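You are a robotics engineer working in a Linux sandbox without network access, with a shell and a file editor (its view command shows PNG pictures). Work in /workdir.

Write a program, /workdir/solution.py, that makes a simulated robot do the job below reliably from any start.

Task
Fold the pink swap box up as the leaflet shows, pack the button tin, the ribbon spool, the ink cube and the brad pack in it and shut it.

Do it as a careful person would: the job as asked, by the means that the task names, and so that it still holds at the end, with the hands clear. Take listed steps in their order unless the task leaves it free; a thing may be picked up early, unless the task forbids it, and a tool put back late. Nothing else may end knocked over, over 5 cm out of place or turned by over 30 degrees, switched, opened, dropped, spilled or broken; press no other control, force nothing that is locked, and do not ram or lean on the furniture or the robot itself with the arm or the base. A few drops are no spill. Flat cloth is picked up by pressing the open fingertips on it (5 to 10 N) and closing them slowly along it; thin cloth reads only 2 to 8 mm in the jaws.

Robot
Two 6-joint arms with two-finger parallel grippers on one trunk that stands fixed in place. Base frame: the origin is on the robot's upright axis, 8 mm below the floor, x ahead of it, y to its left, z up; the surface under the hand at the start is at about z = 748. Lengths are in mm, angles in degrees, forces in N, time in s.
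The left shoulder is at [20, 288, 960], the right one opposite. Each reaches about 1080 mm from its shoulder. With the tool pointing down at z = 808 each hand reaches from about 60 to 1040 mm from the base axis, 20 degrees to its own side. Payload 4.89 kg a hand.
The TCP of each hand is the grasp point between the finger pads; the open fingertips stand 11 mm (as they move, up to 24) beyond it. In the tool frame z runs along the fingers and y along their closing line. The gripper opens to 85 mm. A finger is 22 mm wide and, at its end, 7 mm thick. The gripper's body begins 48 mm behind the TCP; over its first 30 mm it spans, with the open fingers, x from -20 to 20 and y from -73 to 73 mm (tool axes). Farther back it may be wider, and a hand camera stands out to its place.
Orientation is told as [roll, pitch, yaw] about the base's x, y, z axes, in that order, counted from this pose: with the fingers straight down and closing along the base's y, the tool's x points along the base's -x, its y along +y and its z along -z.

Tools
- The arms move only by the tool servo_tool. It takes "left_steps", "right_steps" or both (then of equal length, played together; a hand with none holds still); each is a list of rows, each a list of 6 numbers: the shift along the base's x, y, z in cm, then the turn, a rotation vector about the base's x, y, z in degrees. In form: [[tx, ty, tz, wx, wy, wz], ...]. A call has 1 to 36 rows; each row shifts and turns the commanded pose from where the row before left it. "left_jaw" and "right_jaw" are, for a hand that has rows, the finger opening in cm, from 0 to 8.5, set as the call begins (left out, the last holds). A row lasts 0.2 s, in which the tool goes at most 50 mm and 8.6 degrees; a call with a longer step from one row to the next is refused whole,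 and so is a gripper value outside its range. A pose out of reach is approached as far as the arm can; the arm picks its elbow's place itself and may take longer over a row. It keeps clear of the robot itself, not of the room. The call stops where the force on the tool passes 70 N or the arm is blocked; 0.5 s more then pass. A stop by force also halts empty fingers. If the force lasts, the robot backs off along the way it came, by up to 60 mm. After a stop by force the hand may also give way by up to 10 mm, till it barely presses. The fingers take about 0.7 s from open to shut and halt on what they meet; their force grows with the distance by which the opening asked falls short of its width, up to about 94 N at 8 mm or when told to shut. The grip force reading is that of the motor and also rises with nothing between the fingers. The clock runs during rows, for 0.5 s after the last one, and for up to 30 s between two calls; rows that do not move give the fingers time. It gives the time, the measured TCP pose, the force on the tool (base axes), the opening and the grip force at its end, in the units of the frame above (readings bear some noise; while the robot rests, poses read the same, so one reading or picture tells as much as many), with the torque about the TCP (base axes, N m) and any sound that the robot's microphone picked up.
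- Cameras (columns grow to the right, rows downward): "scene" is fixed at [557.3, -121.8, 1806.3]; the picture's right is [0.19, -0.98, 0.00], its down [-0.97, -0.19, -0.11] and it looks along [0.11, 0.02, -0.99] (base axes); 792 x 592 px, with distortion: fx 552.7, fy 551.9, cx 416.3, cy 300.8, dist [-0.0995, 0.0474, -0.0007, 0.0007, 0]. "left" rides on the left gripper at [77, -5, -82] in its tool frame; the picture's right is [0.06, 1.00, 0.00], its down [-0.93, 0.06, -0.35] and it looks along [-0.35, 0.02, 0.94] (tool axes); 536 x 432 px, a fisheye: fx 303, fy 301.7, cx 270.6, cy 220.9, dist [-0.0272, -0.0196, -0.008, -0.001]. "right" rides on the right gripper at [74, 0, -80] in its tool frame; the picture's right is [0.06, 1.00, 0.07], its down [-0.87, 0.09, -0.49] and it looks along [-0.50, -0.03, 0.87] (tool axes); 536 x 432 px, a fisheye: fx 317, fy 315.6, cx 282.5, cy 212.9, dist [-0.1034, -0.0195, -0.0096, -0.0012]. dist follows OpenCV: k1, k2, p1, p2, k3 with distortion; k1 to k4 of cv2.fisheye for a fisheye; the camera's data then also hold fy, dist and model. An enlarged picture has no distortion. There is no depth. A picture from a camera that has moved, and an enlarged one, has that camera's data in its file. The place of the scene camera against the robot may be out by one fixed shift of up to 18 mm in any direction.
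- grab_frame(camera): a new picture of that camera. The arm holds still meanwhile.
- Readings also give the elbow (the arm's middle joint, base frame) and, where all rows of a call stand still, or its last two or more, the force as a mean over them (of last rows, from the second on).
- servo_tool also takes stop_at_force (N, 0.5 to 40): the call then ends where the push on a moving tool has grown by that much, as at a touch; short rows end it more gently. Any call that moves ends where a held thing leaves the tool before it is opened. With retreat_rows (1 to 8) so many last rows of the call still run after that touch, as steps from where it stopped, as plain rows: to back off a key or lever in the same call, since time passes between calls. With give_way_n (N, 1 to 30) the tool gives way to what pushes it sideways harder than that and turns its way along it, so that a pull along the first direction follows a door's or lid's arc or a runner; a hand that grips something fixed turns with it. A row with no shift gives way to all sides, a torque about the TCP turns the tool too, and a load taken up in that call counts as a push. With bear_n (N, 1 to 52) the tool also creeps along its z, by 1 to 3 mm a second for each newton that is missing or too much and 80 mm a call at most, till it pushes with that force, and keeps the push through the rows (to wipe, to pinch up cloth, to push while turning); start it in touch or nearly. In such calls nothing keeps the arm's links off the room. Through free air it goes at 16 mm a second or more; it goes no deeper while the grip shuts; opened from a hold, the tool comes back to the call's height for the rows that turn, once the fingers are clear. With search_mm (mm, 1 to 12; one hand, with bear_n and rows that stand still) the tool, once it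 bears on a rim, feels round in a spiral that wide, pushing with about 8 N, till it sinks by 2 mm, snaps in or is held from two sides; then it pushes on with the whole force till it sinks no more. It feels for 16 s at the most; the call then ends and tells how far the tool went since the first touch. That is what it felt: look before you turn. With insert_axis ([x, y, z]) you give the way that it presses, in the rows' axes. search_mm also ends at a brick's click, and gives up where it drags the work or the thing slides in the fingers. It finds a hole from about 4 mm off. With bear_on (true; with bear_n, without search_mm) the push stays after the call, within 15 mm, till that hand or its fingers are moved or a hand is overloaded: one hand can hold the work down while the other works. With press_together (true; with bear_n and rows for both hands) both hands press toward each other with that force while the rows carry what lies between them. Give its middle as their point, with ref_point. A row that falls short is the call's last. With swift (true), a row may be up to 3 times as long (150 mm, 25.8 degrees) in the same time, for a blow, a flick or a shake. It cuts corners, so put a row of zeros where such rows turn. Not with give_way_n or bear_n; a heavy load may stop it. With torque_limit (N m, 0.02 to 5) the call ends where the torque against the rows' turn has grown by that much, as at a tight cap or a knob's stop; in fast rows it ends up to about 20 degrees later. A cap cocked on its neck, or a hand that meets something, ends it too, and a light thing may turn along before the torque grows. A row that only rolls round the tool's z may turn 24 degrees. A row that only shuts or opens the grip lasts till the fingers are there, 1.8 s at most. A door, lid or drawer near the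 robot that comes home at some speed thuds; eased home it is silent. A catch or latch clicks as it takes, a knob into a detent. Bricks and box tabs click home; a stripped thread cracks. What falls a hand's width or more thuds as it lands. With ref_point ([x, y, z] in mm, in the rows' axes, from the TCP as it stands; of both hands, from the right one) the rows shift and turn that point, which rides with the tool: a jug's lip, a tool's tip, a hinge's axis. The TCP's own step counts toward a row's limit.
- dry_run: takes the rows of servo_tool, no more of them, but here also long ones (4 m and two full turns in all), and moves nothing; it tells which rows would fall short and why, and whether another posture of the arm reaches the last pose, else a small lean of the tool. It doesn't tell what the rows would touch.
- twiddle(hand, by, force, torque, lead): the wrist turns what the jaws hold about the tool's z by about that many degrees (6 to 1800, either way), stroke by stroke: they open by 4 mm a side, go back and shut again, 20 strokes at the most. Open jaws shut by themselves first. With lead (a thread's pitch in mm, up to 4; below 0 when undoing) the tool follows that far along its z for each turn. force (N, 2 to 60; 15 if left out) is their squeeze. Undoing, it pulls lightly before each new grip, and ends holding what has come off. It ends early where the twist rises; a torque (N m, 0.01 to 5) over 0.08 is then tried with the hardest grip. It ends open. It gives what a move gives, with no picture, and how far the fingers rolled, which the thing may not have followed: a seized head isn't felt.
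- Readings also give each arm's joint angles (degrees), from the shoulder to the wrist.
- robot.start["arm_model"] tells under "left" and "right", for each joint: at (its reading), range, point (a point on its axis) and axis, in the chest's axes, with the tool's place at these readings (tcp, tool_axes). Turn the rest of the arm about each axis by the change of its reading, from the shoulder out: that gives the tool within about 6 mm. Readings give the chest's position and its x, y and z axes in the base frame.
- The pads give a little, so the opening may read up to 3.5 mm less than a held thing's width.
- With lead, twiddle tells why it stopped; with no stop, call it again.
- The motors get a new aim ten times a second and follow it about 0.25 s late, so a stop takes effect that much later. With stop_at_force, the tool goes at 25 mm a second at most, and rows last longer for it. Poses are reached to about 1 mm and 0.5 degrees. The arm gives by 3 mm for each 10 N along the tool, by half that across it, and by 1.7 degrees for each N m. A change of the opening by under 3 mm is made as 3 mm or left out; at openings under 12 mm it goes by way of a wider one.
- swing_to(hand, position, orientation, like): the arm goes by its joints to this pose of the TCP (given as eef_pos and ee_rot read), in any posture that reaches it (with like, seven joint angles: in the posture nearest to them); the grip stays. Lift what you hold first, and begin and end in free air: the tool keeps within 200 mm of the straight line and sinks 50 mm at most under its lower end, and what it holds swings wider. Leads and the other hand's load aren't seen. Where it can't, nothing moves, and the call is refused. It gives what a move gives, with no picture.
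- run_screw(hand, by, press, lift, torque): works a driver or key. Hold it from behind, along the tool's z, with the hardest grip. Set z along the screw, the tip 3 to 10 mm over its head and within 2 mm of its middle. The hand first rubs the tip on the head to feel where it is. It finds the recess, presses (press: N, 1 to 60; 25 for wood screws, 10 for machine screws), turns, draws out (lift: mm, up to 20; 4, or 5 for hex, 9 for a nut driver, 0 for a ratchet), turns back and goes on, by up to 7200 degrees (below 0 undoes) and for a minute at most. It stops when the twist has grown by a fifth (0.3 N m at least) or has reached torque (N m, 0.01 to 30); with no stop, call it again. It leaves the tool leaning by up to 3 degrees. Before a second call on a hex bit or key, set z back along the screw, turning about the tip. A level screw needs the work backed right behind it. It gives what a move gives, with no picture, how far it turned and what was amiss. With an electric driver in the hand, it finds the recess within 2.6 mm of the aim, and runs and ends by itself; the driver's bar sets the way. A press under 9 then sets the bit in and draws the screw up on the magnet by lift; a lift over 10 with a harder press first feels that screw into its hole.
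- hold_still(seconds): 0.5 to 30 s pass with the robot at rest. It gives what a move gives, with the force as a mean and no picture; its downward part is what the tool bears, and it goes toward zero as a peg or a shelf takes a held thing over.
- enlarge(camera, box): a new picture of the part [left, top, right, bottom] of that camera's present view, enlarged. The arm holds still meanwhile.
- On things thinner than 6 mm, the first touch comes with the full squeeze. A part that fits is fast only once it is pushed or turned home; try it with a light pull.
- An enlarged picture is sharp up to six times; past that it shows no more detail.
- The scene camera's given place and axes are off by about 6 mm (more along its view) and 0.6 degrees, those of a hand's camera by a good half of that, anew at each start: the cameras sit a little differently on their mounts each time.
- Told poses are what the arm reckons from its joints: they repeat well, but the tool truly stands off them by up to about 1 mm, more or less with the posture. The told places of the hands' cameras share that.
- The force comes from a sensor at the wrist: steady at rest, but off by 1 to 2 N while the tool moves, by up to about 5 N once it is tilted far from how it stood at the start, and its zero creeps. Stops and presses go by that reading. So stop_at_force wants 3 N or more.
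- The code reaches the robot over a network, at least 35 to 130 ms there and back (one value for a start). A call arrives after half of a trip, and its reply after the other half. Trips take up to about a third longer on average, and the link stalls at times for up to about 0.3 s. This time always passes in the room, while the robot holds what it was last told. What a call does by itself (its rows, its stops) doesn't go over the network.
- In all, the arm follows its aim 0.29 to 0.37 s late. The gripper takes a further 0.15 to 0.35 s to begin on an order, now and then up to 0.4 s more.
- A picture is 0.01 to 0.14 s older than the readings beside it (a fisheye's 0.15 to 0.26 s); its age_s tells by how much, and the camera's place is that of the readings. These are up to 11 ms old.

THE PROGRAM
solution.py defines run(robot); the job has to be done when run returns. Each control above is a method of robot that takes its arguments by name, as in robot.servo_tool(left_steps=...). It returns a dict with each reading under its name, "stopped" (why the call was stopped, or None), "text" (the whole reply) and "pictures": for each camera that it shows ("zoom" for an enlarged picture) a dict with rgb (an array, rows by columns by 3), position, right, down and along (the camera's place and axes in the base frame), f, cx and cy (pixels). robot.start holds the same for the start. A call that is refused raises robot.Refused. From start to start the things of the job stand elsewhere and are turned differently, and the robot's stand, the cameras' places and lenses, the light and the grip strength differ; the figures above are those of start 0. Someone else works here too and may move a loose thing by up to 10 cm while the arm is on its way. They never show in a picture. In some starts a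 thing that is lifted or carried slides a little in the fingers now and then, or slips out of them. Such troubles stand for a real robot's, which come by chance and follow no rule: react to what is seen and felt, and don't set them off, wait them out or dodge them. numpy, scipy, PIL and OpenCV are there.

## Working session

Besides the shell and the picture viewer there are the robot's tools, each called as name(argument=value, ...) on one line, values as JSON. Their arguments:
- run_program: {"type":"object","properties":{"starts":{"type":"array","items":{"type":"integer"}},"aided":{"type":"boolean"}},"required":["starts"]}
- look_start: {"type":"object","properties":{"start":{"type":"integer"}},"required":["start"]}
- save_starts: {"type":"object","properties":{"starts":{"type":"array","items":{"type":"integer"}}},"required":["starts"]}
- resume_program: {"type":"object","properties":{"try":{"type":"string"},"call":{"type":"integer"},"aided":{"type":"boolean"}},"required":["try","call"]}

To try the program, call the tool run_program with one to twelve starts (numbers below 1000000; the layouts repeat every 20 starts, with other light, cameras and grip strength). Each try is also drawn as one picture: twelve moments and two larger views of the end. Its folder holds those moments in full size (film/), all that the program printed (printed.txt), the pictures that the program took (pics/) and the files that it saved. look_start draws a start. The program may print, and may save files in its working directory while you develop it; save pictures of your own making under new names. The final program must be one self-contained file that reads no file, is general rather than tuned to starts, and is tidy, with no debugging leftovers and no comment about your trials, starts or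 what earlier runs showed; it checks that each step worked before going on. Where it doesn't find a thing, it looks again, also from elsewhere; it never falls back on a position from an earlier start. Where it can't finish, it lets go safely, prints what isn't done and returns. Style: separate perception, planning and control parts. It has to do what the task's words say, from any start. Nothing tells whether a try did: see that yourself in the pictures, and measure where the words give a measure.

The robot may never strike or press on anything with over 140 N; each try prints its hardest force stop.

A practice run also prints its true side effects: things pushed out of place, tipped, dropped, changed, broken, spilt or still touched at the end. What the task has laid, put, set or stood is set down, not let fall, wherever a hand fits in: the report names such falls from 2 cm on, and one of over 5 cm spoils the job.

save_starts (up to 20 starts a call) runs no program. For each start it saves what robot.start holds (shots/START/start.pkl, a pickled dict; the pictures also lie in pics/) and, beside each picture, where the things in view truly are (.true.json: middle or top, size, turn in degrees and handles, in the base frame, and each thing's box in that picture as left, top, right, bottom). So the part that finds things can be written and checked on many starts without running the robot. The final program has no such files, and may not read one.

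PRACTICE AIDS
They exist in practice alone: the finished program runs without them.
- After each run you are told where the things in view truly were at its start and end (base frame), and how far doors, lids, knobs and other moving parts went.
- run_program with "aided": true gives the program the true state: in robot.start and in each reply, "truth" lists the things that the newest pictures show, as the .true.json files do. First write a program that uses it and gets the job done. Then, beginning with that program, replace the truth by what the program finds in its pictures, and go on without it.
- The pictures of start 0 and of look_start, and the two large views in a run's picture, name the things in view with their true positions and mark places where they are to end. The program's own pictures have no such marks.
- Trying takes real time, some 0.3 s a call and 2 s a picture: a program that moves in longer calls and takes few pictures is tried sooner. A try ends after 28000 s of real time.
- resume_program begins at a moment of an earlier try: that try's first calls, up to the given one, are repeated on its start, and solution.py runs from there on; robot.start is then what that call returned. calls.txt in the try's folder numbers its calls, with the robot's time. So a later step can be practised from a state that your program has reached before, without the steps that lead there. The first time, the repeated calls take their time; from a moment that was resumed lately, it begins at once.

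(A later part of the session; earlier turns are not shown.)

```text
truly, at the end (base frame, mm): pink swap box middle [532.0, -30.0, 750.0], turned -21.0 degrees; button tin middle [495.0, -46.0, 762.0], turned -5.0 degrees; pink swap box inside top [532.0, -28.0, 752.0], turned -21.0 degrees; ribbon spool middle [515.0, 17.0, 761.0], turned 148.0 degrees; ink cube middle [553.0, -68.0, 761.0], turned -111.0 degrees; brad pack middle [575.0, -7.0, 760.0], turned 69.0 degrees; pink swap box wall top middle [504.0, -104.0, 800.0], turned to 89.5 degrees (shut 90.0, open 0.0); pink swap box left back ear middle [500.0, 66.0, 775.0], turned to 89.5 degrees (shut 90.0, open 0.0); pink swap box left front ear middle [446.0, -81.0, 775.0], turned to 89.6 degrees (shut 90.0, open 0.0); pink swap box front wall middle [503.0, -107.0, 775.0], turned to 89.4 degrees (shut 90.0, open 0.0); pink swap box inner wall middle [505.0, -100.0, 776.0], turned to 89.7 degrees (shut 90.0, open 0.0); pink swap box left lid wing middle [453.0, 5.0, 778.0], turned to 93.8 degrees (shut 90.0, open 0.0); pink swap box lid flap middle [507.0, -96.0, 774.0], turned to 85.1 degrees (shut 90.0, open 0.0); pink swap box left side middle [446.0, 2.0, 775.0], turned to 90.0 degrees (shut 90.0, open 0.0); pink swap box back wall middle [561.0, 47.0, 775.0], turned to 87.6 degrees (shut 90.0, open 0.0); pink swap box lid middle [534.0, -23.0, 797.0], turned to 94.6 degrees (shut 90.0, open 0.0)
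truly, parts that move: pink swap box lid turns from 90 (shut) to 0 (open) degrees: 0 at the start, 0 to 94.6 on the way, 94.6 at the end; pink swap box right lid wing turns from 90 (shut) to 0 (open) degrees: 0 at the start, 0 to 161.1 on the way, 93.6 at the end; pink swap box back wall turns from 90 (shut) to 0 (open) degrees: -0 at the start, -0.5 to 89.6 on the way, 87.6 at the end; pink swap box right back ear turns from 90 (shut) to 0 (open) degrees: 0 at the start, -71.7 to 148.9 on the way, 89.5 at the end; pink swap box lid flap turns from 90 (shut) to 0 (open) degrees: 0 at the start, -2.1 to 117.9 on the way, 85.1 at the end; pink swap box left lid wing turns from 90 (shut) to 0 (open) degrees: 0 at the start, 0 to 162 on the way, 93.8 at the end; pink swap box left back ear turns from 90 (shut) to 0 (open) degrees: 0 at the start, -74.9 to 149.9 on the way, 89.5 at the end; pink swap box right side turns from 90 (shut) to 0 (open) degrees: 0 at the start, 0 to 158.8 on the way, 90.7 at the end
The box is folded, packed and shut.

start 446: the program ran to its end; ended at 749 s after 451 calls; force stops 0; side effects: none; picture: runs/117_start446/film.png
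truly, at the start (base frame, mm): pink swap box middle [611.0, -58.0, 740.0], turned -109.0 degrees; button tin middle [693.0, -408.0, 753.0], turned -71.0 degrees; pink swap box inside top [612.0, -59.0, 741.0], turned -109.0 degrees; ribbon spool middle [616.0, -286.0, 753.0], turned 48.0 degrees; ink cube middle [629.0, -364.0, 754.0], turned 37.0 degrees; brad pack middle [698.0, -310.0, 752.0], turned -52.0 degrees; supplies board middle [661.0, -344.0, 741.0], turned -104.0 degrees; pink swap box left front ear middle [547.0, 87.0, 740.0], turned to -0.0 degrees (shut 90.0, open 0.0); pink swap box left side middle [649.0, 52.0, 740.0], turned to 0.0 degrees (shut 90.0, open 0.0); pink swap box front wall middle [510.0, -23.0, 740.0], turned to -0.0 degrees (shut 90.0, open 0.0); pink swap box right side middle [573.0, -168.0, 740.0], turned to 0.0 degrees (shut 90.0, open 0.0); pink swap box wall top middle [483.0, -14.0, 740.0], turned to -0.0 degrees (shut 90.0, open 0.0); pink swap box inner wall middle [457.0, -5.0, 740.0], turned to -0.0 degrees (shut 90.0, open 0.0); pink swap box right back ear middle [673.0, -203.0, 740.0], turned to 0.0 degrees (shut 90.0, open 0.0); pink swap box right front ear middle [471.0, -133.0, 740.0], turned to -0.0 degrees (shut 90.0, open 0.0); pink swap box left back ear middle [749.0, 17.0, 740.0], turned to 0.0 degrees (shut 90.0, open 0.0)
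truly, at the end (base frame, mm): pink swap box middle [572.0, -46.0, 740.0], turned -48.0 degrees; button tin middle [533.0, -41.0, 750.0], turned -59.0 degrees; pink swap box inside top [573.0, -45.0, 741.0], turned -48.0 degrees; ribbon spool middle [581.0, 2.0, 751.0], turned 59.0 degrees; ink cube middle [574.0, -91.0, 751.0], turned 42.0 degrees; brad pack middle [625.0, -47.0, 750.0], turned -138.0 degrees; pink swap box wall top middle [513.0, -98.0, 790.0], turned to 92.1 degrees (shut 90.0, open 0.0); pink swap box left lid wing middle [519.0, 20.0, 767.0], turned to 97.5 degrees (shut 90.0, open 0.0); pink swap box left side middle [511.0, 22.0, 765.0], turned to 91.1 degrees (shut 90.0, open 0.0); pink swap box front wall middle [511.0, -100.0, 765.0], turned to 89.4 degrees (shut 90.0, open 0.0); pink swap box inner wall middle [516.0, -96.0, 765.0], turned to 87.1 degrees (shut 90.0, open 0.0); pink swap box lid flap middle [519.0, -93.0, 763.0], turned to 85.1 degrees (shut 90.0, open 0.0); pink swap box left back ear middle [589.0, 53.0, 764.0], turned to 89.5 degrees (shut 90.0, open 0.0); pink swap box lid middle [577.0, -41.0, 787.0], turned to 94.6 degrees (shut 90.0, open 0.0); pink swap box back wall middle [634.0, 9.0, 765.0], turned to 87.7 degrees (shut 90.0, open 0.0); pink swap box right lid wing middle [632.0, -106.0, 767.0], turned to 96.1 degrees (shut 90.0, open 0.0)
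truly, parts that move: pink swap box left front ear turns from 90 (shut) to 0 (open) degrees: -0 at the start, -72.7 to 150.4 on the way, 89.6 at the end; pink swap box left side turns from 90 (shut) to 0 (open) degrees: 0 at the start, 0 to 159.1 on the way, 91.1 at the end; pink swap box front wall turns from 90 (shut) to 0 (open) degrees: -0 at the start, -0 to 90.5 on the way, 89.4 at the end; pink swap box right side turns from 90 (shut) to 0 (open) degrees: 0 at the start, 0 to 159.1 on the way, 91.4 at the end; pink swap box wall top turns from 90 (shut) to 0 (open) degrees: -0 at the start, -0 to 97.9 on the way, 92.1 at the end; pink swap box inner wall turns from 90 (shut) to 0 (open) degrees: -0 at the start, -0 to 113 on the way, 87.1 at the end; pink swap box right back ear turns from 90 (shut) to 0 (open) degrees: 0 at the start, -72.8 to 151.6 on the way, 89.5 at the end; pink swap box right front ear turns from 90 (shut) to 0 (open) degrees: -0 at the start, -72.9 to 151.2 on the way, 89.6 at the end
The box is folded, packed and shut.

start 447: the program ran to its end; ended at 873 s after 488 calls; force stops 0; side effects: none; picture: runs/117_start447/film.png
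truly, at the start (base frame, mm): pink swap box middle [679.0, -21.0, 731.0], turned -33.0 degrees; button tin middle [634.0, -370.0, 745.0], turned -161.0 degrees; pink swap box inside top [680.0, -19.0, 733.0], turned -33.0 degrees; ribbon spool middle [752.0, -381.0, 745.0], turned -21.0 degrees; ink cube middle [744.0, -321.0, 745.0], turned -60.0 degrees; brad pack middle [690.0, -459.0, 745.0], turned -147.0 degrees; pink swap box left back ear middle [640.0, 132.0, 731.0], turned to 0.0 degrees (shut 90.0, open 0.0); pink swap box left side middle [582.0, 43.0, 731.0], turned to 0.0 degrees (shut 90.0, open 0.0); pink swap box back wall middle [738.0, 69.0, 731.0], turned to -0.0 degrees (shut 90.0, open 0.0); pink swap box left lid wing middle [707.0, 215.0, 731.0], turned to 0.0 degrees (shut 90.0, open 0.0); supplies board middle [716.0, -378.0, 733.0], turned 118.0 degrees; pink swap box lid middle [794.0, 154.0, 731.0], turned to 0.0 degrees (shut 90.0, open 0.0); pink swap box left front ear middle [523.0, -47.0, 731.0], turned to -0.0 degrees (shut 90.0, open 0.0); pink swap box front wall middle [621.0, -110.0, 731.0], turned to -0.0 degrees (shut 90.0, open 0.0); pink swap box right back ear middle [835.0, 4.0, 731.0], turned to 0.0 degrees (shut 90.0, open 0.0); pink swap box right side middle [777.0, -85.0, 731.0], turned to 0.0 degrees (shut 90.0, open 0.0)
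truly, at the end (base frame, mm): pink swap box middle [686.0, -22.0, 731.0], turned -34.0 degrees; button tin middle [648.0, -26.0, 742.0], turned -167.0 degrees; pink swap box inside top [687.0, -20.0, 733.0], turned -34.0 degrees; ribbon spool middle [683.0, 30.0, 742.0], turned -25.0 degrees; ink cube middle [699.0, -64.0, 743.0], turned -35.0 degrees; brad pack middle [737.0, -9.0, 742.0], turned -125.0 degrees; pink swap box wall top middle [642.0, -87.0, 782.0], turned to 89.2 degrees (shut 90.0, open 0.0); pink swap box left lid wing middle [618.0, 30.0, 759.0], turned to 94.1 degrees (shut 90.0, open 0.0); pink swap box left side middle [611.0, 30.0, 757.0], turned to 90.7 degrees (shut 90.0, open 0.0); pink swap box front wall middle [640.0, -89.0, 757.0], turned to 89.4 degrees (shut 90.0, open 0.0); pink swap box left front ear middle [591.0, -52.0, 756.0], turned to 89.6 degrees (shut 90.0, open 0.0); pink swap box inner wall middle [644.0, -83.0, 757.0], turned to 90.0 degrees (shut 90.0, open 0.0); pink swap box left back ear middle [678.0, 79.0, 756.0], turned to 89.5 degrees (shut 90.0, open 0.0); pink swap box lid flap middle [647.0, -80.0, 755.0], turned to 85.1 degrees (shut 90.0, open 0.0); pink swap box lid middle [690.0, -16.0, 778.0], turned to 94.6 degrees (shut 90.0, open 0.0); pink swap box back wall middle [733.0, 46.0, 757.0], turned to 87.6 degrees (shut 90.0, open 0.0)
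truly, parts that move: pink swap box left back ear turns from 90 (shut) to 0 (open) degrees: 0 at the start, -73.4 to 150.4 on the way, 89.5 at the end; pink swap box left side turns from 90 (shut) to 0 (open) degrees: 0 at the start, 0 to 159.3 on the way, 90.7 at the end; pink swap box back wall turns from 90 (shut) to 0 (open) degrees: -0 at the start, -0.3 to 90.5 on the way, 87.6 at the end; pink swap box left lid wing turns from 90 (shut) to 0 (open) degrees: 0 at the start, 0 to 164.1 on the way, 94.1 at the end; pink swap box lid turns from 90 (shut) to 0 (open) degrees: 0 at the start, 0 to 94.6 on the way, 94.6 at the end; pink swap box left front ear turns from 90 (shut) to 0 (open) degrees: -0 at the start, -73.4 to 148.1 on the way, 89.6 at the end; pink swap box front wall turns from 90 (shut) to 0 (open) degrees: -0 at the start, -0 to 90.5 on the way, 89.4 at the end; pink swap box right back ear turns from 90 (shut) to 0 (open) degrees: 0 at the start, -72.4 to 154.5 on the way, 89.7 at the end
The box is folded, packed and shut.

start 448: the program ran to its end; ended at 806 s after 476 calls; force stops 0; side effects: none; picture: runs/117_start448/film.png
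truly, at the start (base frame, mm): pink swap box middle [593.0, -113.0, 751.0], turned -109.0 degrees; button tin middle [682.0, -403.0, 765.0], turned 18.0 degrees; pink swap box inside top [595.0, -114.0, 752.0], turned -109.0 degrees; ribbon spool middle [644.0, -327.0, 765.0], turned -37.0 degrees; ink cube middle [577.0, -334.0, 765.0], turned 96.0 degrees; brad pack middle [583.0, -442.0, 763.0], turned 3.0 degrees; pink swap box left front ear middle [529.0, 32.0, 751.0], turned to -0.0 degrees (shut 90.0, open 0.0); pink swap box left side middle [631.0, -3.0, 751.0], turned to 0.0 degrees (shut 90.0, open 0.0); pink swap box front wall middle [492.0, -79.0, 751.0], turned to -0.0 degrees (shut 90.0, open 0.0); pink swap box wall top middle [465.0, -69.0, 751.0], turned to -0.0 degrees (shut 90.0, open 0.0); pink swap box inner wall middle [439.0, -60.0, 751.0], turned to -0.0 degrees (shut 90.0, open 0.0); pink swap box left back ear middle [731.0, -38.0, 751.0], turned to 0.0 degrees (shut 90.0, open 0.0); pink swap box back wall middle [694.0, -148.0, 751.0], turned to -0.0 degrees (shut 90.0, open 0.0); pink swap box right front ear middle [453.0, -188.0, 751.0], turned to -0.0 degrees (shut 90.0, open 0.0); pink swap box right side middle [555.0, -224.0, 751.0], turned to 0.0 degrees (shut 90.0, open 0.0); supplies board middle [630.0, -384.0, 752.0], turned 93.0 degrees
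truly, at the end (base frame, mm): pink swap box middle [579.0, -107.0, 751.0], turned -47.0 degrees; button tin middle [540.0, -104.0, 762.0], turned 33.0 degrees; pink swap box inside top [580.0, -106.0, 752.0], turned -47.0 degrees; ribbon spool middle [587.0, -56.0, 762.0], turned -24.0 degrees; ink cube middle [583.0, -152.0, 762.0], turned 133.0 degrees; brad pack middle [631.0, -105.0, 761.0], turned 44.0 degrees; pink swap box wall top middle [522.0, -161.0, 801.0], turned to 88.4 degrees (shut 90.0, open 0.0); pink swap box left lid wing middle [524.0, -42.0, 778.0], turned to 95.4 degrees (shut 90.0, open 0.0); pink swap box left side middle [517.0, -40.0, 776.0], turned to 90.2 degrees (shut 90.0, open 0.0); pink swap box front wall middle [519.0, -163.0, 776.0], turned to 89.4 degrees (shut 90.0, open 0.0); pink swap box inner wall middle [525.0, -158.0, 776.0], turned to 90.7 degrees (shut 90.0, open 0.0); pink swap box lid flap middle [528.0, -155.0, 774.0], turned to 85.0 degrees (shut 90.0, open 0.0); pink swap box left back ear middle [593.0, -7.0, 776.0], turned to 89.5 degrees (shut 90.0, open 0.0); pink swap box left front ear middle [479.0, -115.0, 776.0], turned to 89.6 degrees (shut 90.0, open 0.0); pink swap box lid middle [584.0, -102.0, 797.0], turned to 94.8 degrees (shut 90.0, open 0.0); pink swap box back wall middle [639.0, -50.0, 776.0], turned to 87.7 degrees (shut 90.0, open 0.0)
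truly, parts that move: pink swap box left front ear turns from 90 (shut) to 0 (open) degrees: -0 at the start, -70.1 to 149.2 on the way, 89.6 at the end; pink swap box left side turns from 90 (shut) to 0 (open) degrees: 0 at the start, 0 to 158.3 on the way, 90.2 at the end; pink swap box front wall turns from 90 (shut) to 0 (open) degrees: -0 at the start, -0 to 90.5 on the way, 89.4 at the end; pink swap box wall top turns from 90 (shut) to 0 (open) degrees: -0 at the start, -0 to 98.6 on the way, 88.4 at the end; pink swap box inner wall turns from 90 (shut) to 0 (open) degrees: -0 at the start, -0 to 118.7 on the way, 90.7 at the end; pink swap box left back ear turns from 90 (shut) to 0 (open) degrees: 0 at the start, -70.1 to 149.8 on the way, 89.5 at the end; pink swap box back wall turns from 90 (shut) to 0 (open) degrees: -0 at the start, -0.3 to 90.5 on the way, 87.7 at the end; pink swap box right front ear turns from 90 (shut) to 0 (open) degrees: -0 at the start, -74.6 to 151.5 on the way, 89.6 at the end
The box is folded, packed and shut.

start 449: the program ran to its end; ended at 902 s after 567 calls; force stops 0; side effects: none; picture: runs/117_start449/film.png
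truly, at the start (base frame, mm): pink swap box middle [544.0, 93.0, 747.0], turned -70.0 degrees; button tin middle [441.0, -205.0, 761.0], turned 14.0 degrees; pink swap box inside top [545.0, 94.0, 748.0], turned -70.0 degrees; ribbon spool middle [474.0, -332.0, 761.0], turned 78.0 degrees; ink cube middle [434.0, -261.0, 761.0], turned -11.0 degrees; brad pack middle [524.0, -224.0, 760.0], turned -120.0 degrees; supplies board middle [471.0, -258.0, 748.0], turned -120.0 degrees; pink swap box right side middle [583.0, -17.0, 747.0], turned to 0.0 degrees (shut 90.0, open 0.0); pink swap box back wall middle [644.0, 129.0, 747.0], turned to -0.0 degrees (shut 90.0, open 0.0); pink swap box front wall middle [443.0, 57.0, 747.0], turned to -0.0 degrees (shut 90.0, open 0.0); pink swap box right back ear middle [683.0, 19.0, 747.0], turned to 0.0 degrees (shut 90.0, open 0.0); pink swap box right front ear middle [482.0, -53.0, 747.0], turned to -0.0 degrees (shut 90.0, open 0.0); pink swap box wall top middle [417.0, 47.0, 747.0], turned to -0.0 degrees (shut 90.0, open 0.0); pink swap box left side middle [505.0, 203.0, 747.0], turned to 0.0 degrees (shut 90.0, open 0.0); pink swap box inner wall middle [390.0, 38.0, 747.0], turned to -0.0 degrees (shut 90.0, open 0.0); pink swap box left back ear middle [605.0, 238.0, 747.0], turned to 0.0 degrees (shut 90.0, open 0.0)
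truly, at the end (base frame, mm): pink swap box middle [477.0, 39.0, 747.0], turned 21.0 degrees; button tin middle [441.0, -205.0, 761.0], turned 14.0 degrees; pink swap box inside top [477.0, 40.0, 748.0], turned 21.0 degrees; ribbon spool middle [474.0, -332.0, 761.0], turned 78.0 degrees; ink cube middle [434.0, -261.0, 761.0], turned -11.0 degrees; brad pack middle [524.0, -224.0, 760.0], turned -120.0 degrees; pink swap box lid flap middle [401.0, 241.0, 922.0], turned to 0.6 degrees (shut 90.0, open 0.0); pink swap box lid middle [420.0, 192.0, 841.0], turned to 20.0 degrees (shut 90.0, open 0.0); pink swap box right lid wing middle [519.0, 231.0, 844.0], turned to 0.0 degrees (shut 90.0, open 0.0); pink swap box left lid wing middle [320.0, 156.0, 844.0], turned to 0.1 degrees (shut 90.0, open 0.0); supplies board middle [471.0, -258.0, 748.0], turned -120.0 degrees; pink swap box left front ear middle [447.0, -56.0, 771.0], turned to 89.6 degrees (shut 90.0, open 0.0); pink swap box back wall middle [441.0, 134.0, 762.0], turned to 37.0 degrees (shut 90.0, open 0.0); pink swap box wall top middle [505.0, -35.0, 797.0], turned to 90.6 degrees (shut 90.0, open 0.0); pink swap box right back ear middle [509.0, 135.0, 772.0], turned to 88.5 degrees (shut 90.0, open 0.0); pink swap box left back ear middle [390.0, 91.0, 771.0], turned to 87.9 degrees (shut 90.0, open 0.0)
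truly, parts that move: pink swap box right side turns from 90 (shut) to 0 (open) degrees: 0 at the start, 0 to 158.4 on the way, 90 at the end; pink swap box back wall turns from 90 (shut) to 0 (open) degrees: -0 at the start, -0.2 to 85.4 on the way, 37 at the end; pink swap box front wall turns from 90 (shut) to 0 (open) degrees: -0 at the start, -0 to 90.5 on the way, 89.4 at the end; pink swap box right back ear turns from 90 (shut) to 0 (open) degrees: 0 at the start, -70.4 to 151.7 on the way, 88.5 at the end; pink swap box right front ear turns from 90 (shut) to 0 (open) degrees: -0 at the start, -70.5 to 146.2 on the way, 89.6 at the end; pink swap box wall top turns from 90 (shut) to 0 (open) degrees: -0 at the start, -0 to 98.7 on the way, 90.6 at the end; pink swap box left side turns from 90 (shut) to 0 (open) degrees: 0 at the start, 0 to 159.5 on the way, 90.9 at the end; pink swap box inner wall turns from 90 (shut) to 0 (open) degrees: -0 at the start, -0 to 118.6 on the way, 88.5 at the end
Stopped: a pose was out of reach. Not done: fold the lid's wings and flap; pack the button tin; pack the ribbon spool; pack the ink cube; pack the brad pack; shut the box.
```

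```bash
cd /workdir && ls && wc -l src/* && cat runs/117_start442/printed.txt && cat runs/117_start449/printed.txt && cat mk.sh
```

```text
__pycache__
dev
itemset
last.sh
mk.sh
mock.sh
p.sh
pics
q.sh
rs.sh
runs
shots
solution.py
src
start0
   116 src/00_head.py
   220 src/10_models.py
   107 src/20_see.py
   261 src/21_seebox.py
   143 src/22_seethings.py
   418 src/30_routes.py
   340 src/40_plan.py
   231 src/50_rig.py
    41 src/55_eyes.py
   558 src/60_job.py
  2435 total
Stopped: the button tin is no longer where it was. Not done: pack the button tin; pack the ribbon spool; pack the ink cube; pack the brad pack; shut the box.
Stopped: a pose was out of reach. Not done: fold the lid's wings and flap; pack the button tin; pack the ribbon spool; pack the ink cube; pack the brad pack; shut the box.
#!/bin/bash
# mk.sh            -> clean solution ; mk.sh dev [FIX] [UNTIL] -> with logging
cd /workdir; cat src/*.py > solution.py
if [ "$1" = dev ]; then cat dev/aid.py dev/wrap.py >> solution.py; echo "FIX=${2:-0};UNTIL='$3'" >> solution.py; fi
python3 -m py_compile solution.py
```

```bash
cd /workdir && cat src/60_job.py
```

```text
# ======================================================================================
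# The job
# ======================================================================================

WORK_AREA = 650.0, 0.0, 745.0
TRIES = 6
STANDOFFS = 190.0, 250.0, 310.0
WING_SPRING = 3.5
ANY_FOLD = range(0, 126, 2)
FRONT_AT_REST = {"front wall": 50.0, "wall top": 38.0}
SPRUNG = {"front wall": range(0, 64, 4), "wall top": range(0, 60, 4)}
LID_SCAN = {"back wall": range(0, 94, 3), "lid": range(-2, 100, 3)}


class Bench:
    """What is known of the things on the table, kept up to date by looking."""

    def __init__(self, rig, planner):
        self.rig, self.planner, self.eyes = rig, planner, Eyes(rig)
        self.box, self.settled = Box(*WORK_AREA, 0.0), {"inner wall"}
        self.leaflet, self.items, self.standoff = None, {}, STANDOFFS[0]

    @property
    def table(self):
        return self.box.place[2]

    def go(self, goals):
        self.rig.travel(goals, dict.fromkeys(goals, OPEN))

    def park(self, aside=210.0):
        self.go({hand: self.planner.park(hand, self.table, aside) for hand in HANDS})

    def pictures(self, points, margin=45.0, hands=HANDS, back=190.0, height=295.0):
        """Views of some points from the scene camera and from the hands' lookouts."""
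        self.go({hand: self.planner.home(hand, self.box.place, back, height) for hand in hands})
        around = (points[::5, None] + circle(margin)).reshape(-1, 3)
        return [self.eyes.grab(camera, around) for camera in ("scene", *hands)]

    def align(self, box, views, doubt):
        """Fit the flat box and the cameras' mounts; doubt is how far off the table's height may be."""
        self.eyes.learn_colours(box, views)
        return BoxFit(box, views, height=doubt, mounts=self.eyes.mounts).run((20, 14, 8, 5, 3, 3))

    def find_blank(self, doubt, views=()):
        """Search the table for the flat box; new pictures are taken with the arms out of the way."""
        for aside in (320.0, 210.0, ASIDE):
            if not views:
                self.park(aside)
                views = [self.eyes.grab(camera) for camera in self.eyes.mounts]
            self.eyes.mounts.update({camera: np.zeros(6) for camera in self.eyes.mounts})
            scene = [view for view in views if view.camera == "scene"]
            box = self.align(search_box(self.box, scene, 450, range(0, 360, 4)), views, doubt)
            if agreement(box, views) > SURE:
                self.box = box
                return
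            views = ()
        raise Trouble("the flat box is not to be seen")

    def calibrate(self, doubt, *yaws):
        """Learn how the cameras sit, from views of the blank; one hand also looks down at each yaw."""
        for _ in range(3):
            hand, views = self.planner.nearest(self.box.place), self.pictures(self.box.points())
            for yaw in yaws:
                self.go({hand: self.planner.overhead(hand, self.box.place, yaw),
                         OTHER[hand]: self.planner.home(OTHER[hand], self.box.place, 330)})
                views.append(self.eyes.grab(hand))
            box = self.align(self.box, views, doubt)
            if min(agreement(box, [view]) for view in views) > SURE:
                self.box = box
                return
            self.find_blank(doubt)
        raise Trouble("the cameras do not agree on where the box is")

    def look(self, *scans, hands=HANDS, back=None):
        """Measure the box anew, from farther off if the first pictures do not show it."""
        extremes = [{name: angles[end] for ranges in scans for name, angles in ranges.items()}
                    for end in (0, -1)]
        points = np.vstack([self.box.folded(folds).points() for folds in ({}, *extremes)])
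        for farther, margin in ((0, 45.0), (90, 150.0), (200, 200.0)):
            views = self.pictures(points, margin, hands, (back or self.standoff) + farther, 295 + farther / 3)
            found = track_box(self.box, views, scans, self.settled)
            if found:
                self.box = found
                return views
        raise Blocked("the box is not to be seen")

    def glance(self, hands):
        """A last look from where the hands are; gives the small correction that it calls for."""
        views, before = [self.eyes.grab(hand) for hand in hands], self.box.pose
        bent = [name for name, fold in self.box.folds.items() if abs(fold) > 10 and name not in self.settled]
        found = BoxFit(self.box, views, bent).run((5, 3))
        if agreement(found, views) < 0.35 or np.abs(found.place - self.box.place).max() > 5:
            raise Blocked("the box is no longer where it was")
        self.box.place = found.place
        return found.pose @ inverse(before)

    def spot(self, name, view, centre, half):
        """Look for a supply about a place, and note where it is."""
        level = CARD if self.in_box(centre) else BOARD
        item = find_item(view, name, np.array([*centre[:2], self.table + level]), half)
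        if item:
            self.items[name] = item
        return item

    def in_box(self, place):
        return bool(on_panel("base", carry(inverse(self.box.pose), place[:3])))

    def packed(self, name):
        return np.linalg.norm(self.items[name].place - slot(self.box, name)[:3, 3]) < 15

    def haunts(self, name):
        """Where to look for a supply: from where it was to the box, else by the others, else anywhere."""
        if name in self.items:
            last, box = self.items[name].place, self.box.place[:3]
            return (last, 190), ((last + box) / 2, np.linalg.norm(last - box) / 2 + 200)
        if self.items:
            return [(item.place, 190) for item in self.items.values()]
        return [] if SUPPLIES[name].round else [(self.box.place, 600)]

    def survey(self, *names):
        """Find the leaflet and these supplies, from various sides if need be; gives the scene view."""
        for aside in (210.0, ASIDE, 320.0):
            self.park(aside)
            scene = self.eyes.grab("scene")
            if self.leaflet is None:
                self.leaflet = find_leaflet(scene, self.box)
            for view in itertools.chain([scene], map(self.eyes.grab, HANDS)):
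                names = [name for name in names
                         if not any(self.spot(name, view, *haunt) for haunt in self.haunts(name))]
                if self.leaflet is not None and not names:
                    return scene
        raise Trouble("the leaflet or one of the supplies is not to be seen")


class Job:
    def __init__(self, robot):
        self.rig = Rig(robot)
        self.planner = Planner(self.rig.arms)
        self.bench = Bench(self.rig, self.planner)
        self.sides, self.unsure = SIDES, []

    @property
    def box(self):
        return self.bench.box

    def expect(self, folds):
        self.bench.box = self.box.folded({name: folds[name] for name in folds.keys() - self.bench.settled})

    def steps(self):
        """Each step with its name; a step is given its count of earlier tries and tells if it is done."""
        yield "find the box", self.get_ready
        yield "raise one side", functools.partial(self.raise_side, 0)
        yield "raise the other side", functools.partial(self.raise_side, 1)
        for ear in EARS:
            yield f"fold in the {ear}", functools.partial(self.fold_ear, ear)
        for side in SIDES:
            yield f"square the {side}", functools.partial(self.square_side, side)
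        yield "raise the front wall", self.raise_front
        yield "lock the front wall over the ears", self.lock_front
        yield "raise the back wall", self.raise_back
        yield "fold the lid's wings and flap", self.shape_lid
        for name in SUPPLIES:
            yield f"pack the {name}", functools.partial(self.pack, name)
        yield "shut the box", self.shut

    def attempt(self, step):
        """Try a step till it is done; each try is looked at from elsewhere, in case one view misleads."""
        reason = "it did not come out right"
        for tries, standoff in zip(range(TRIES), itertools.cycle(STANDOFFS)):
            self.bench.standoff = standoff
            try:
                if step(tries):
                    return
            except Blocked as hitch:
                reason = str(hitch)
                self.rig.withdraw(self.bench.table)
                self.bench.look(*self.unsure)
        raise Trouble(reason)

    # ---- moves that several steps share

    def feel_table(self):
        """Press a fingertip on the middle of the base; tells how high the table under it lies."""
        hand, spot = self.planner.nearest(self.box.place), carry(self.box.pose, CARD * Z)
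        pose = self.planner.overhead(hand, spot, 0, fingertip(0))
        self.rig.travel({hand: above(pose, HOVER), OTHER[hand]: self.planner.home(OTHER[hand], spot, 330)},
                        {hand: 0.0})
        self.rig.press(hand, pose, 16.0)
        height = self.rig.pose(hand)[2, 3] - fingertip(0) - CARD
        self.rig.move({hand: [above(pose, 5), above(pose, HOVER)]})
        return height

    def make_room(self, edge, *choices):
        """Slide the box, if need be, to where a panel's edge lies free and some routes are in reach."""
        self.slide(self.planner.roomier(self.box, [edge], choices))

    def slide(self, move):
        """Shift the box by a raised side; tells whether that was done."""
        routes = either_way(slide_routes(self.box, move))
        if not (move.any() and routes):
            return False
        homes = {hand: self.planner.home(hand, self.box.place, 330) for hand in HANDS}
        score, hand, route, _ = max((self.planner.beside(self.box, routes, hand, homes[OTHER[hand]])
                                     for hand in HANDS), key=lambda stage: stage.score)
        if score > 0:
            self.bench.go({**homes, hand: route["near"].poses[0]})
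            self.rig.follow(hand, corrected(route, self.bench.glance(HANDS)))
            self.bench.box = self.box.moved(*move[:2])
            self.bench.look()
        return score > 0

    def take_places(self, plan):
        """Bring the hands to the stage that plan(box) gives: one to its route, the other over its hold."""
        stage = plan(self.box)
        if stage.score < 0 and self.slide(self.planner.relief(self.box, plan, stage.score)):
            stage = plan(self.box)
        if stage.score < CRAMPED:
            raise Blocked("the arms have no room for it")
        worker, holder, first = stage.worker, OTHER[stage.worker], next(iter(stage.route.values()))
        self.rig.travel({worker: first.poses[0], holder: hover(stage.hold)},
                        {worker: first.gap, holder: 0.0})
        correction = self.bench.glance(HANDS)
        return stage._replace(route=corrected(stage.route, correction), hold=correction @ stage.hold)

    def pin(self, stage, force=34.0):
        self.rig.press(OTHER[stage.worker], stage.hold, force)

    def release(self, stage):
        self.rig.move({OTHER[stage.worker]: [above(stage.hold, 8), hover(stage.hold)]})

    def work(self, routes, *passing):
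        """Run one of routes(box) on the pinned box, which is braced against any push on its edge."""
        stage = self.take_places(lambda box: self.planner.pinned_stage(box, routes, passing))
        self.pin(stage)
        if "slide" in stage.route:
            push, _ = difference(stage.route["land"].poses[0], stage.route["slide"].poses[0])
            self.rig.brace(OTHER[stage.worker], 36.0 * Z + 5.0 * unit(push))
        self.rig.follow(stage.worker, stage.route)
        self.release(stage)

    def check(self, folds):
        self.expect(folds)
        self.bench.look(*self.unsure)
        return self.box.folds

    # ---- the steps

    def get_ready(self, tries):
        self.bench.find_blank(10.0, [] if tries else list(self.bench.eyes.first.values()))
        self.bench.calibrate(10.0)
        self.box.place[2] = self.feel_table()
        self.bench.calibrate(0.3, -85, 85)
        scene = self.bench.survey(*reversed(SUPPLIES))
        self.bench.look()
        outlines = self.bench.leaflet, find_board(scene, self.box, self.bench.items.values())
        self.planner.furnish(self.box, *outlines, find_table(scene, self.box, outlines))
        self.sides = sorted(SIDES, key=self.handiness, reverse=True)
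        return True

    def handiness(self, side):
        """How easily a side can be raised with the box where it is."""
        stage = self.planner.pinned_stage(self.box, lambda box: side_routes(box, side), [{side: 160}])
        move = self.planner.roomier(self.box, [side], [side_routes(self.box, side)])
        return min(stage.score, 20) - np.linalg.norm(move) / 15

    def raise_side(self, index, tries):
        side = self.sides[index]
        ears = family([side])[1:]
        self.unsure = [{side: ANY_FOLD}] + [{ear: range(-60, 40, 2)} for ear in ears]
        harder = (170, 10.0) if self.box.folds[side] > 60 else ()
        self.make_room(side, side_routes(self.box, side))
        self.work(lambda box: side_routes(box, side, *harder), {side: 90}, {side: 160})
        return self.check({side: 93.0, **dict.fromkeys(ears, -40.0)})[side] > 88

    def fold_ear(self, ear, tries):
        self.unsure = [{ear: ANY_FOLD}]
        bend = 157 + 5 * (self.box.folds[ear] > 60)
        self.work(lambda box: ear_routes(box, ear, bend), *({ear: fold} for fold in (90, 120, bend)))
        return self.check({ear: 89.0, PANELS[ear].parent: 85.0})[ear] > 85 - tries

    def square_side(self, side, tries):
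        self.unsure = []
        if self.box.folds[side] < 89:
            self.work(lambda box: side_routes(box, side, 99, 3.0))
            self.check({side: 90.0})
        return self.box.folds[side] > 86.5

    def raise_front(self, tries):
        self.unsure = [SPRUNG]
        raised = self.box.folded(FRONT_AT_REST)
        self.make_room("inner wall", front_raise_routes(self.box), front_lock_routes(raised))
        self.work(front_raise_routes, {"front wall": 90}, {"front wall": 90, "wall top": 80})
        return self.check(FRONT_AT_REST)["front wall"] > 35

    def lock_front(self, tries):
        if not self.bench.settled and self.box.folds["front wall"] < 65:
            self.bench.look({**SPRUNG, "inner wall": range(0, 72, 8)})
        stage = self.take_places(self.planner.lock_stage)
        self.pin(stage, 23.0)
        self.bench.settled.clear()
        self.unsure = [dict(zip(FRONT, (range(38, 96, 4), range(30, 96, 12), range(0, 100, 8))))]
        worker, helper = stage.worker, OTHER[stage.worker]
        self.rig.follow(worker, stage.route, "near", "roll", "turn")
        try:
            self.seat_tabs(stage)
        finally:
            self.rig.move({helper: [above(self.rig.aims[helper], 15), hover(self.rig.aims[helper])]})
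            self.rig.follow(worker, stage.route, "open", "leave")
        locked = dict.fromkeys(FRONT, 90.0)
        wall, clicked = self.check(locked)["front wall"], "click" in self.rig.heard
        if not (wall > 78 if clicked else wall > 84 and tries > 1):
            return False
        self.expect({**locked, **dict.fromkeys(SIDES + EARS[::2], 90.0)})
        self.bench.settled.update(TRAY)
        return True

    def seat_tabs(self, stage):
        """One hand squeezes the doubled wall flat, and eases its grip once the other bears on the top."""
        worker, helper, press = stage.worker, OTHER[stage.worker], tab_press(self.box, stage.hold)
        self.rig.relax(helper, 5.0)
        for _ in range(3):
            self.rig.follow(worker, stage.route, "clasp")
            with contextlib.suppress(Blocked):
                self.rig.follow(worker, stage.route, "rock")
            if self.rig.gap(worker) < 4 * CARD:
                break
        else:
            raise Blocked("the tabs wedge on the base")
        self.rig.move({helper: [above(stage.hold, 75), above(press, 20)]})
        for force in (35.0, 41.0, 47.0):
            self.rig.follow(worker, stage.route, "squeeze")
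            self.rig.press(helper, press, force)
            self.rig.follow(worker, stage.route, "ease")
            if "click" in self.rig.heard:
                return self.rig.jaws(worker, 16.0, 3)
            self.rig.move({helper: [above(press, 10)]})

    def raise_back(self, tries):
        """An ear that stands out over the wall would hold it down, so it is folded in again first."""
        for ear in EARS[1::2]:
            if self.box.folds[ear] < 85:
                self.fold_ear(ear, tries)
        self.unsure = [{"back wall": range(0, 64, 2), "lid": range(-4, 50, 2)}]
        self.make_room("flap", back_routes(self.box))
        self.work(back_routes, {"back wall": 85, "lid": 15})
        self.check(LID_AT_REST)
        return self.box.reach("flap")[1] > 60

    def spin(self, hand, panel):
        pose = self.rig.aims[hand]
        score, move, yaw = self.planner.spin(panel, self.box, hand, pose)
        if score < 2 * CRAMPED:
            raise Blocked(f"the arms have no room to fold the {panel}")
        self.rig.follow(hand, {"spin": spin_leg(self.box, pose, yaw, move)})
        self.bench.box = self.box.moved(*move[:2], yaw)

    def shape_lid(self, tries):
        """One hand holds the lid upright and turns the box so that the other can get at each wing."""
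        self.unsure = [LID_SCAN] + [{name: ANY_FOLD} for name in (*WINGS, "flap")]
        if self.box.folds["flap"] < 40:
            self.expect({wing: 0.0 for wing in WINGS if self.box.folds[wing] < 80})
            hand = self.take_lid()
            try:
                self.look_past(hand)
                for wing in WINGS:
                    self.fold_wing(hand, wing)
            except Blocked:
                self.rig.withdraw(self.bench.table, [OTHER[hand]])
                for poses, gap in lid_release(self.box, self.rig.aims[hand]):
                    self.rig.strive(hand, poses, gap)
                raise
            self.fold_flap(hand)
        folds = self.check({**LID_AT_REST, "flap": 66.0})
        return min(folds[name] for name in (*WINGS, "flap")) >= 40

    def take_lid(self):
        """Pinch the upright lid, and pull the back wall square with it so that its crease is set.

        The wall is then let back to where its springs balance, with its foot just off the table.
        """
        stage = self.take_places(self.planner.lid_stage)
        hand, held, eased = stage.worker, lid_raised(self.box, 90), balanced(self.box)
        self.pin(stage)
        self.rig.follow(hand, stage.route)
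        if self.rig.gap(hand) < 1.0:
            raise Blocked("the fingers missed the lid")
        top = self.rig.tow(hand, wall_arc(held, self.rig.aims[hand], 90), 5.0)
        self.rig.wait(4.0)
        back = wall_arc(lid_upright(held, 90), above(top, 3), eased.folds["back wall"])
        self.rig.move({hand: back}, stride=8.0)
        self.release(stage)
        self.bench.box = eased
        return hand

    def look_past(self, hand, *scans):
        """Look with the free hand; the lid stands upright in the other, which tells how the back wall leans.

        From one side it can only be told roughly how far a wing is folded.
        """
        about = {name: round(self.box.folds[name]) for name in UPRIGHT}
        nearby = {name: range(fold - 21, fold + 22, 3) for name, fold in about.items()}
        self.bench.look(nearby, *scans, hands=[OTHER[hand]], back=330)
        out = carry(inverse(self.box.hinge("back wall")), self.rig.pose(hand)[:3, 3])[0]
        wall = np.degrees(np.arccos(np.clip(out / PANELS["back wall"].length, 0, 0.95)))
        self.bench.box = lid_upright(self.box, wall)
        self.expect({wing: 90.0 * (self.box.folds[wing] > 72) for wing in WINGS})

    def fold_wing(self, hand, wing):
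        """The robot itself may hide the wing, so it counts as folded only if its spring was felt too."""
        for _ in range(3):
            if self.box.folds[wing]:
                break
            self.spin(hand, wing)
            stage = self.planner.wing_stage(wing, self.box, hand, self.rig.aims[hand])
            if self.sweep_wing(OTHER[hand], wing, stage.route) > WING_SPRING / 2:
                self.expect({wing: 91.0})
                self.look_past(hand, {wing: ANY_FOLD})
            else:
                self.look_past(hand)
        if not self.box.folds[wing]:
            raise Blocked(f"the {wing} does not stay folded")

    def sweep_wing(self, hand, wing, route):
        """Run a wing's route; gives the force with which the bent wing pushed back.

        A far twist of the lid tips the box, so the pinch is then loosened for a moment to let it stand flat.
        """
        self.rig.travel({hand: route["near"].poses[0]}, {hand: 0.0})
        try:
            self.rig.follow(hand, route, "near")
            twist = self.bend_wing(hand, wing, route)
            self.rig.wait(5.0)
            loaded = self.rig.force(hand)
            self.rig.follow(hand, route, "leave")
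        except Blocked:
            self.rig.retrace(hand, route["near"].poses + route["break"].poses + route["bend"].poses)
            raise
        spring = np.linalg.norm(loaded - self.rig.force(hand))
        if twist > 15:
            self.rig.jaws(OTHER[hand], 12.0, 3)
            self.rig.jaws(OTHER[hand], 0.0, 3)
        return spring

    def bend_wing(self, hand, wing, route):
        """Go along as the lid twists away, as told by how far it pries the pinch open; gives that twist."""
        pinch, shut, twist = self.rig.aims[OTHER[hand]], self.rig.gap(OTHER[hand]), 0.0
        for pose in route["break"].poses:
            self.rig.move({hand: [twisted(pose, pinch, wing, twist)]}, stop_at_force=12.0)
            twist = min(atan2(self.rig.gap(OTHER[hand]) - shut, 2 * HALF_WIDTH), 24.0)
        rest = [twisted(pose, pinch, wing, twist * max(0.8 - k / 4, 0))
                for k, pose in enumerate(route["bend"].poses)]
        self.rig.move({hand: rest}, stop_at_force=16.0)
        return twist

    def fold_flap(self, hand):
        self.spin(hand, "flap")
        self.look_past(hand)
        stage = self.planner.flap_stage(self.box, hand, self.rig.aims[hand])
        self.rig.travel({OTHER[hand]: hover(stage.hold)}, {OTHER[hand]: 0.0})
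        self.pin(stage)
        self.rig.follow(hand, stage.route)
        self.release(stage)

    def pack(self, name, tries):
        self.unsure = []
        self.planner.admit_to_board()
        if tries:
            self.bench.survey(name)
            if self.bench.packed(name):
                return True
        hand, route = self.hover_over(name)
        start, take = route["take"].poses
        self.rig.move({hand: [route["near"].poses[-1], start, start]}, {hand: route["take"].gap})
        if self.rig.lower(hand, take, 6.0):
            raise Blocked(f"the fingers met something on their way down to the {name}")
        self.rig.grip(hand, SUPPLIES[name].width)
        try:
            self.rig.move({hand: route["carry"].poses})
            self.bench.glance(HANDS)
        except Blocked:
            self.rig.retrace(hand, route["carry"].poses)
            self.rig.set_down(hand, take)
            raise
        self.rig.set_down(hand, *route["put"].poses)
        self.rig.follow(hand, route, "leave")
        self.bench.spot(name, self.bench.eyes.grab(hand), slot(self.box, name)[:3, 3], 40)
        return self.bench.packed(name)

    def peer(self, hand, pose, item):
        self.rig.move({hand: [pose] * 2})
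        return self.bench.spot(item.name, self.bench.eyes.grab(hand), item.place, 140)

    def hover_over(self, name):
        """Bring a hand over a supply and look again, till it is seen to lie still."""
        for _ in range(4):
            item = self.bench.items[name]
            others = [other for other in self.bench.items.values() if other is not item]
            score, hand, route, _ = self.planner.fetch(self.box, item, others)
            if score < -25:
                raise Blocked(f"no hand can get at the {name}")
            self.bench.go({hand: route["near"].poses[0],
                           OTHER[hand]: self.planner.park(OTHER[hand], self.bench.table, ASIDE)})
            high, low = route["near"].poses
            seen = self.peer(hand, low, item) or self.peer(hand, high, item)
            if seen is None:
                raise Blocked(f"the {name} is no longer where it was")
            period = 90 if SUPPLIES[name].width == SUPPLIES[name].length else 180
            twist = (seen.yaw - item.yaw + period / 2) % period - period / 2
            if np.linalg.norm(seen.place - item.place) < 10 and abs(twist) < 12:
                correction = shift(*seen.place) @ turn(Z, twist) @ shift(*-item.place)
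                route["carry"].poses[0] = correction @ route["carry"].poses[0]
                return hand, {**route, **corrected({"take": route["take"]}, correction)}
        raise Blocked(f"the {name} does not lie still")

    def shut(self, tries):
        self.unsure = [LID_SCAN]
        self.bench.settled.update((*WINGS, "flap"))
        self.bench.look()
        self.tuck_lid_in()
        self.rig.wait(3.0)
        self.expect({"back wall": 88.0, "lid": 94.0})
        views = self.bench.look(LID_SCAN)
        folds = self.box.folds
        if folds["back wall"] > 75 and folds["lid"] > 65:
            folds["back wall"] = 88.0
            folds["lid"] = lid_fold(self.box, views)
        return self.box.swing > SHUT

    def tuck_lid_in(self):
        """One hand brings the lid over; the other first backs the box, then leads the flap in."""
        stage = self.take_places(self.planner.shut_stage)
        lid, tuck = stage.route, tuck_route(self.box, stage.hold)
        worker, helper = stage.worker, OTHER[stage.worker]
        self.rig.move({helper: [above(stage.hold, height) for height in (8, 2, -3.5)]})
        self.rig.follow(worker, lid, *itertools.takewhile(lambda name: name != "enter", lid))
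        self.rig.follow(helper, tuck, "off")
        if self.box.swing < TUCKED:
            self.rig.follow(helper, tuck, "bend")
            self.rig.play({worker: lid["enter"].poses, helper: tuck["enter"].poses}, stop_at_force=25.0)
            self.rig.follow(helper, tuck, "away")
        self.rig.follow(worker, lid, "down")
        self.rig.follow(helper, tuck, "press")
        self.rig.follow(worker, lid, "leave")
        self.rig.follow(helper, tuck, "leave")


def run(robot):
    """Do the steps in their order; whatever stops them, let go and tell what is left undone."""
    job = Job(robot)
    steps_left = list(job.steps())
    try:
        while steps_left:
            job.attempt(steps_left[0][1])
            steps_left.pop(0)
        print("The box is folded, packed and shut.")
    except Exception as trouble:
        job.rig.withdraw(job.bench.table)
        print(f"Stopped: {trouble}. Not done: " + "; ".join(name for name, _ in steps_left) + ".")
```

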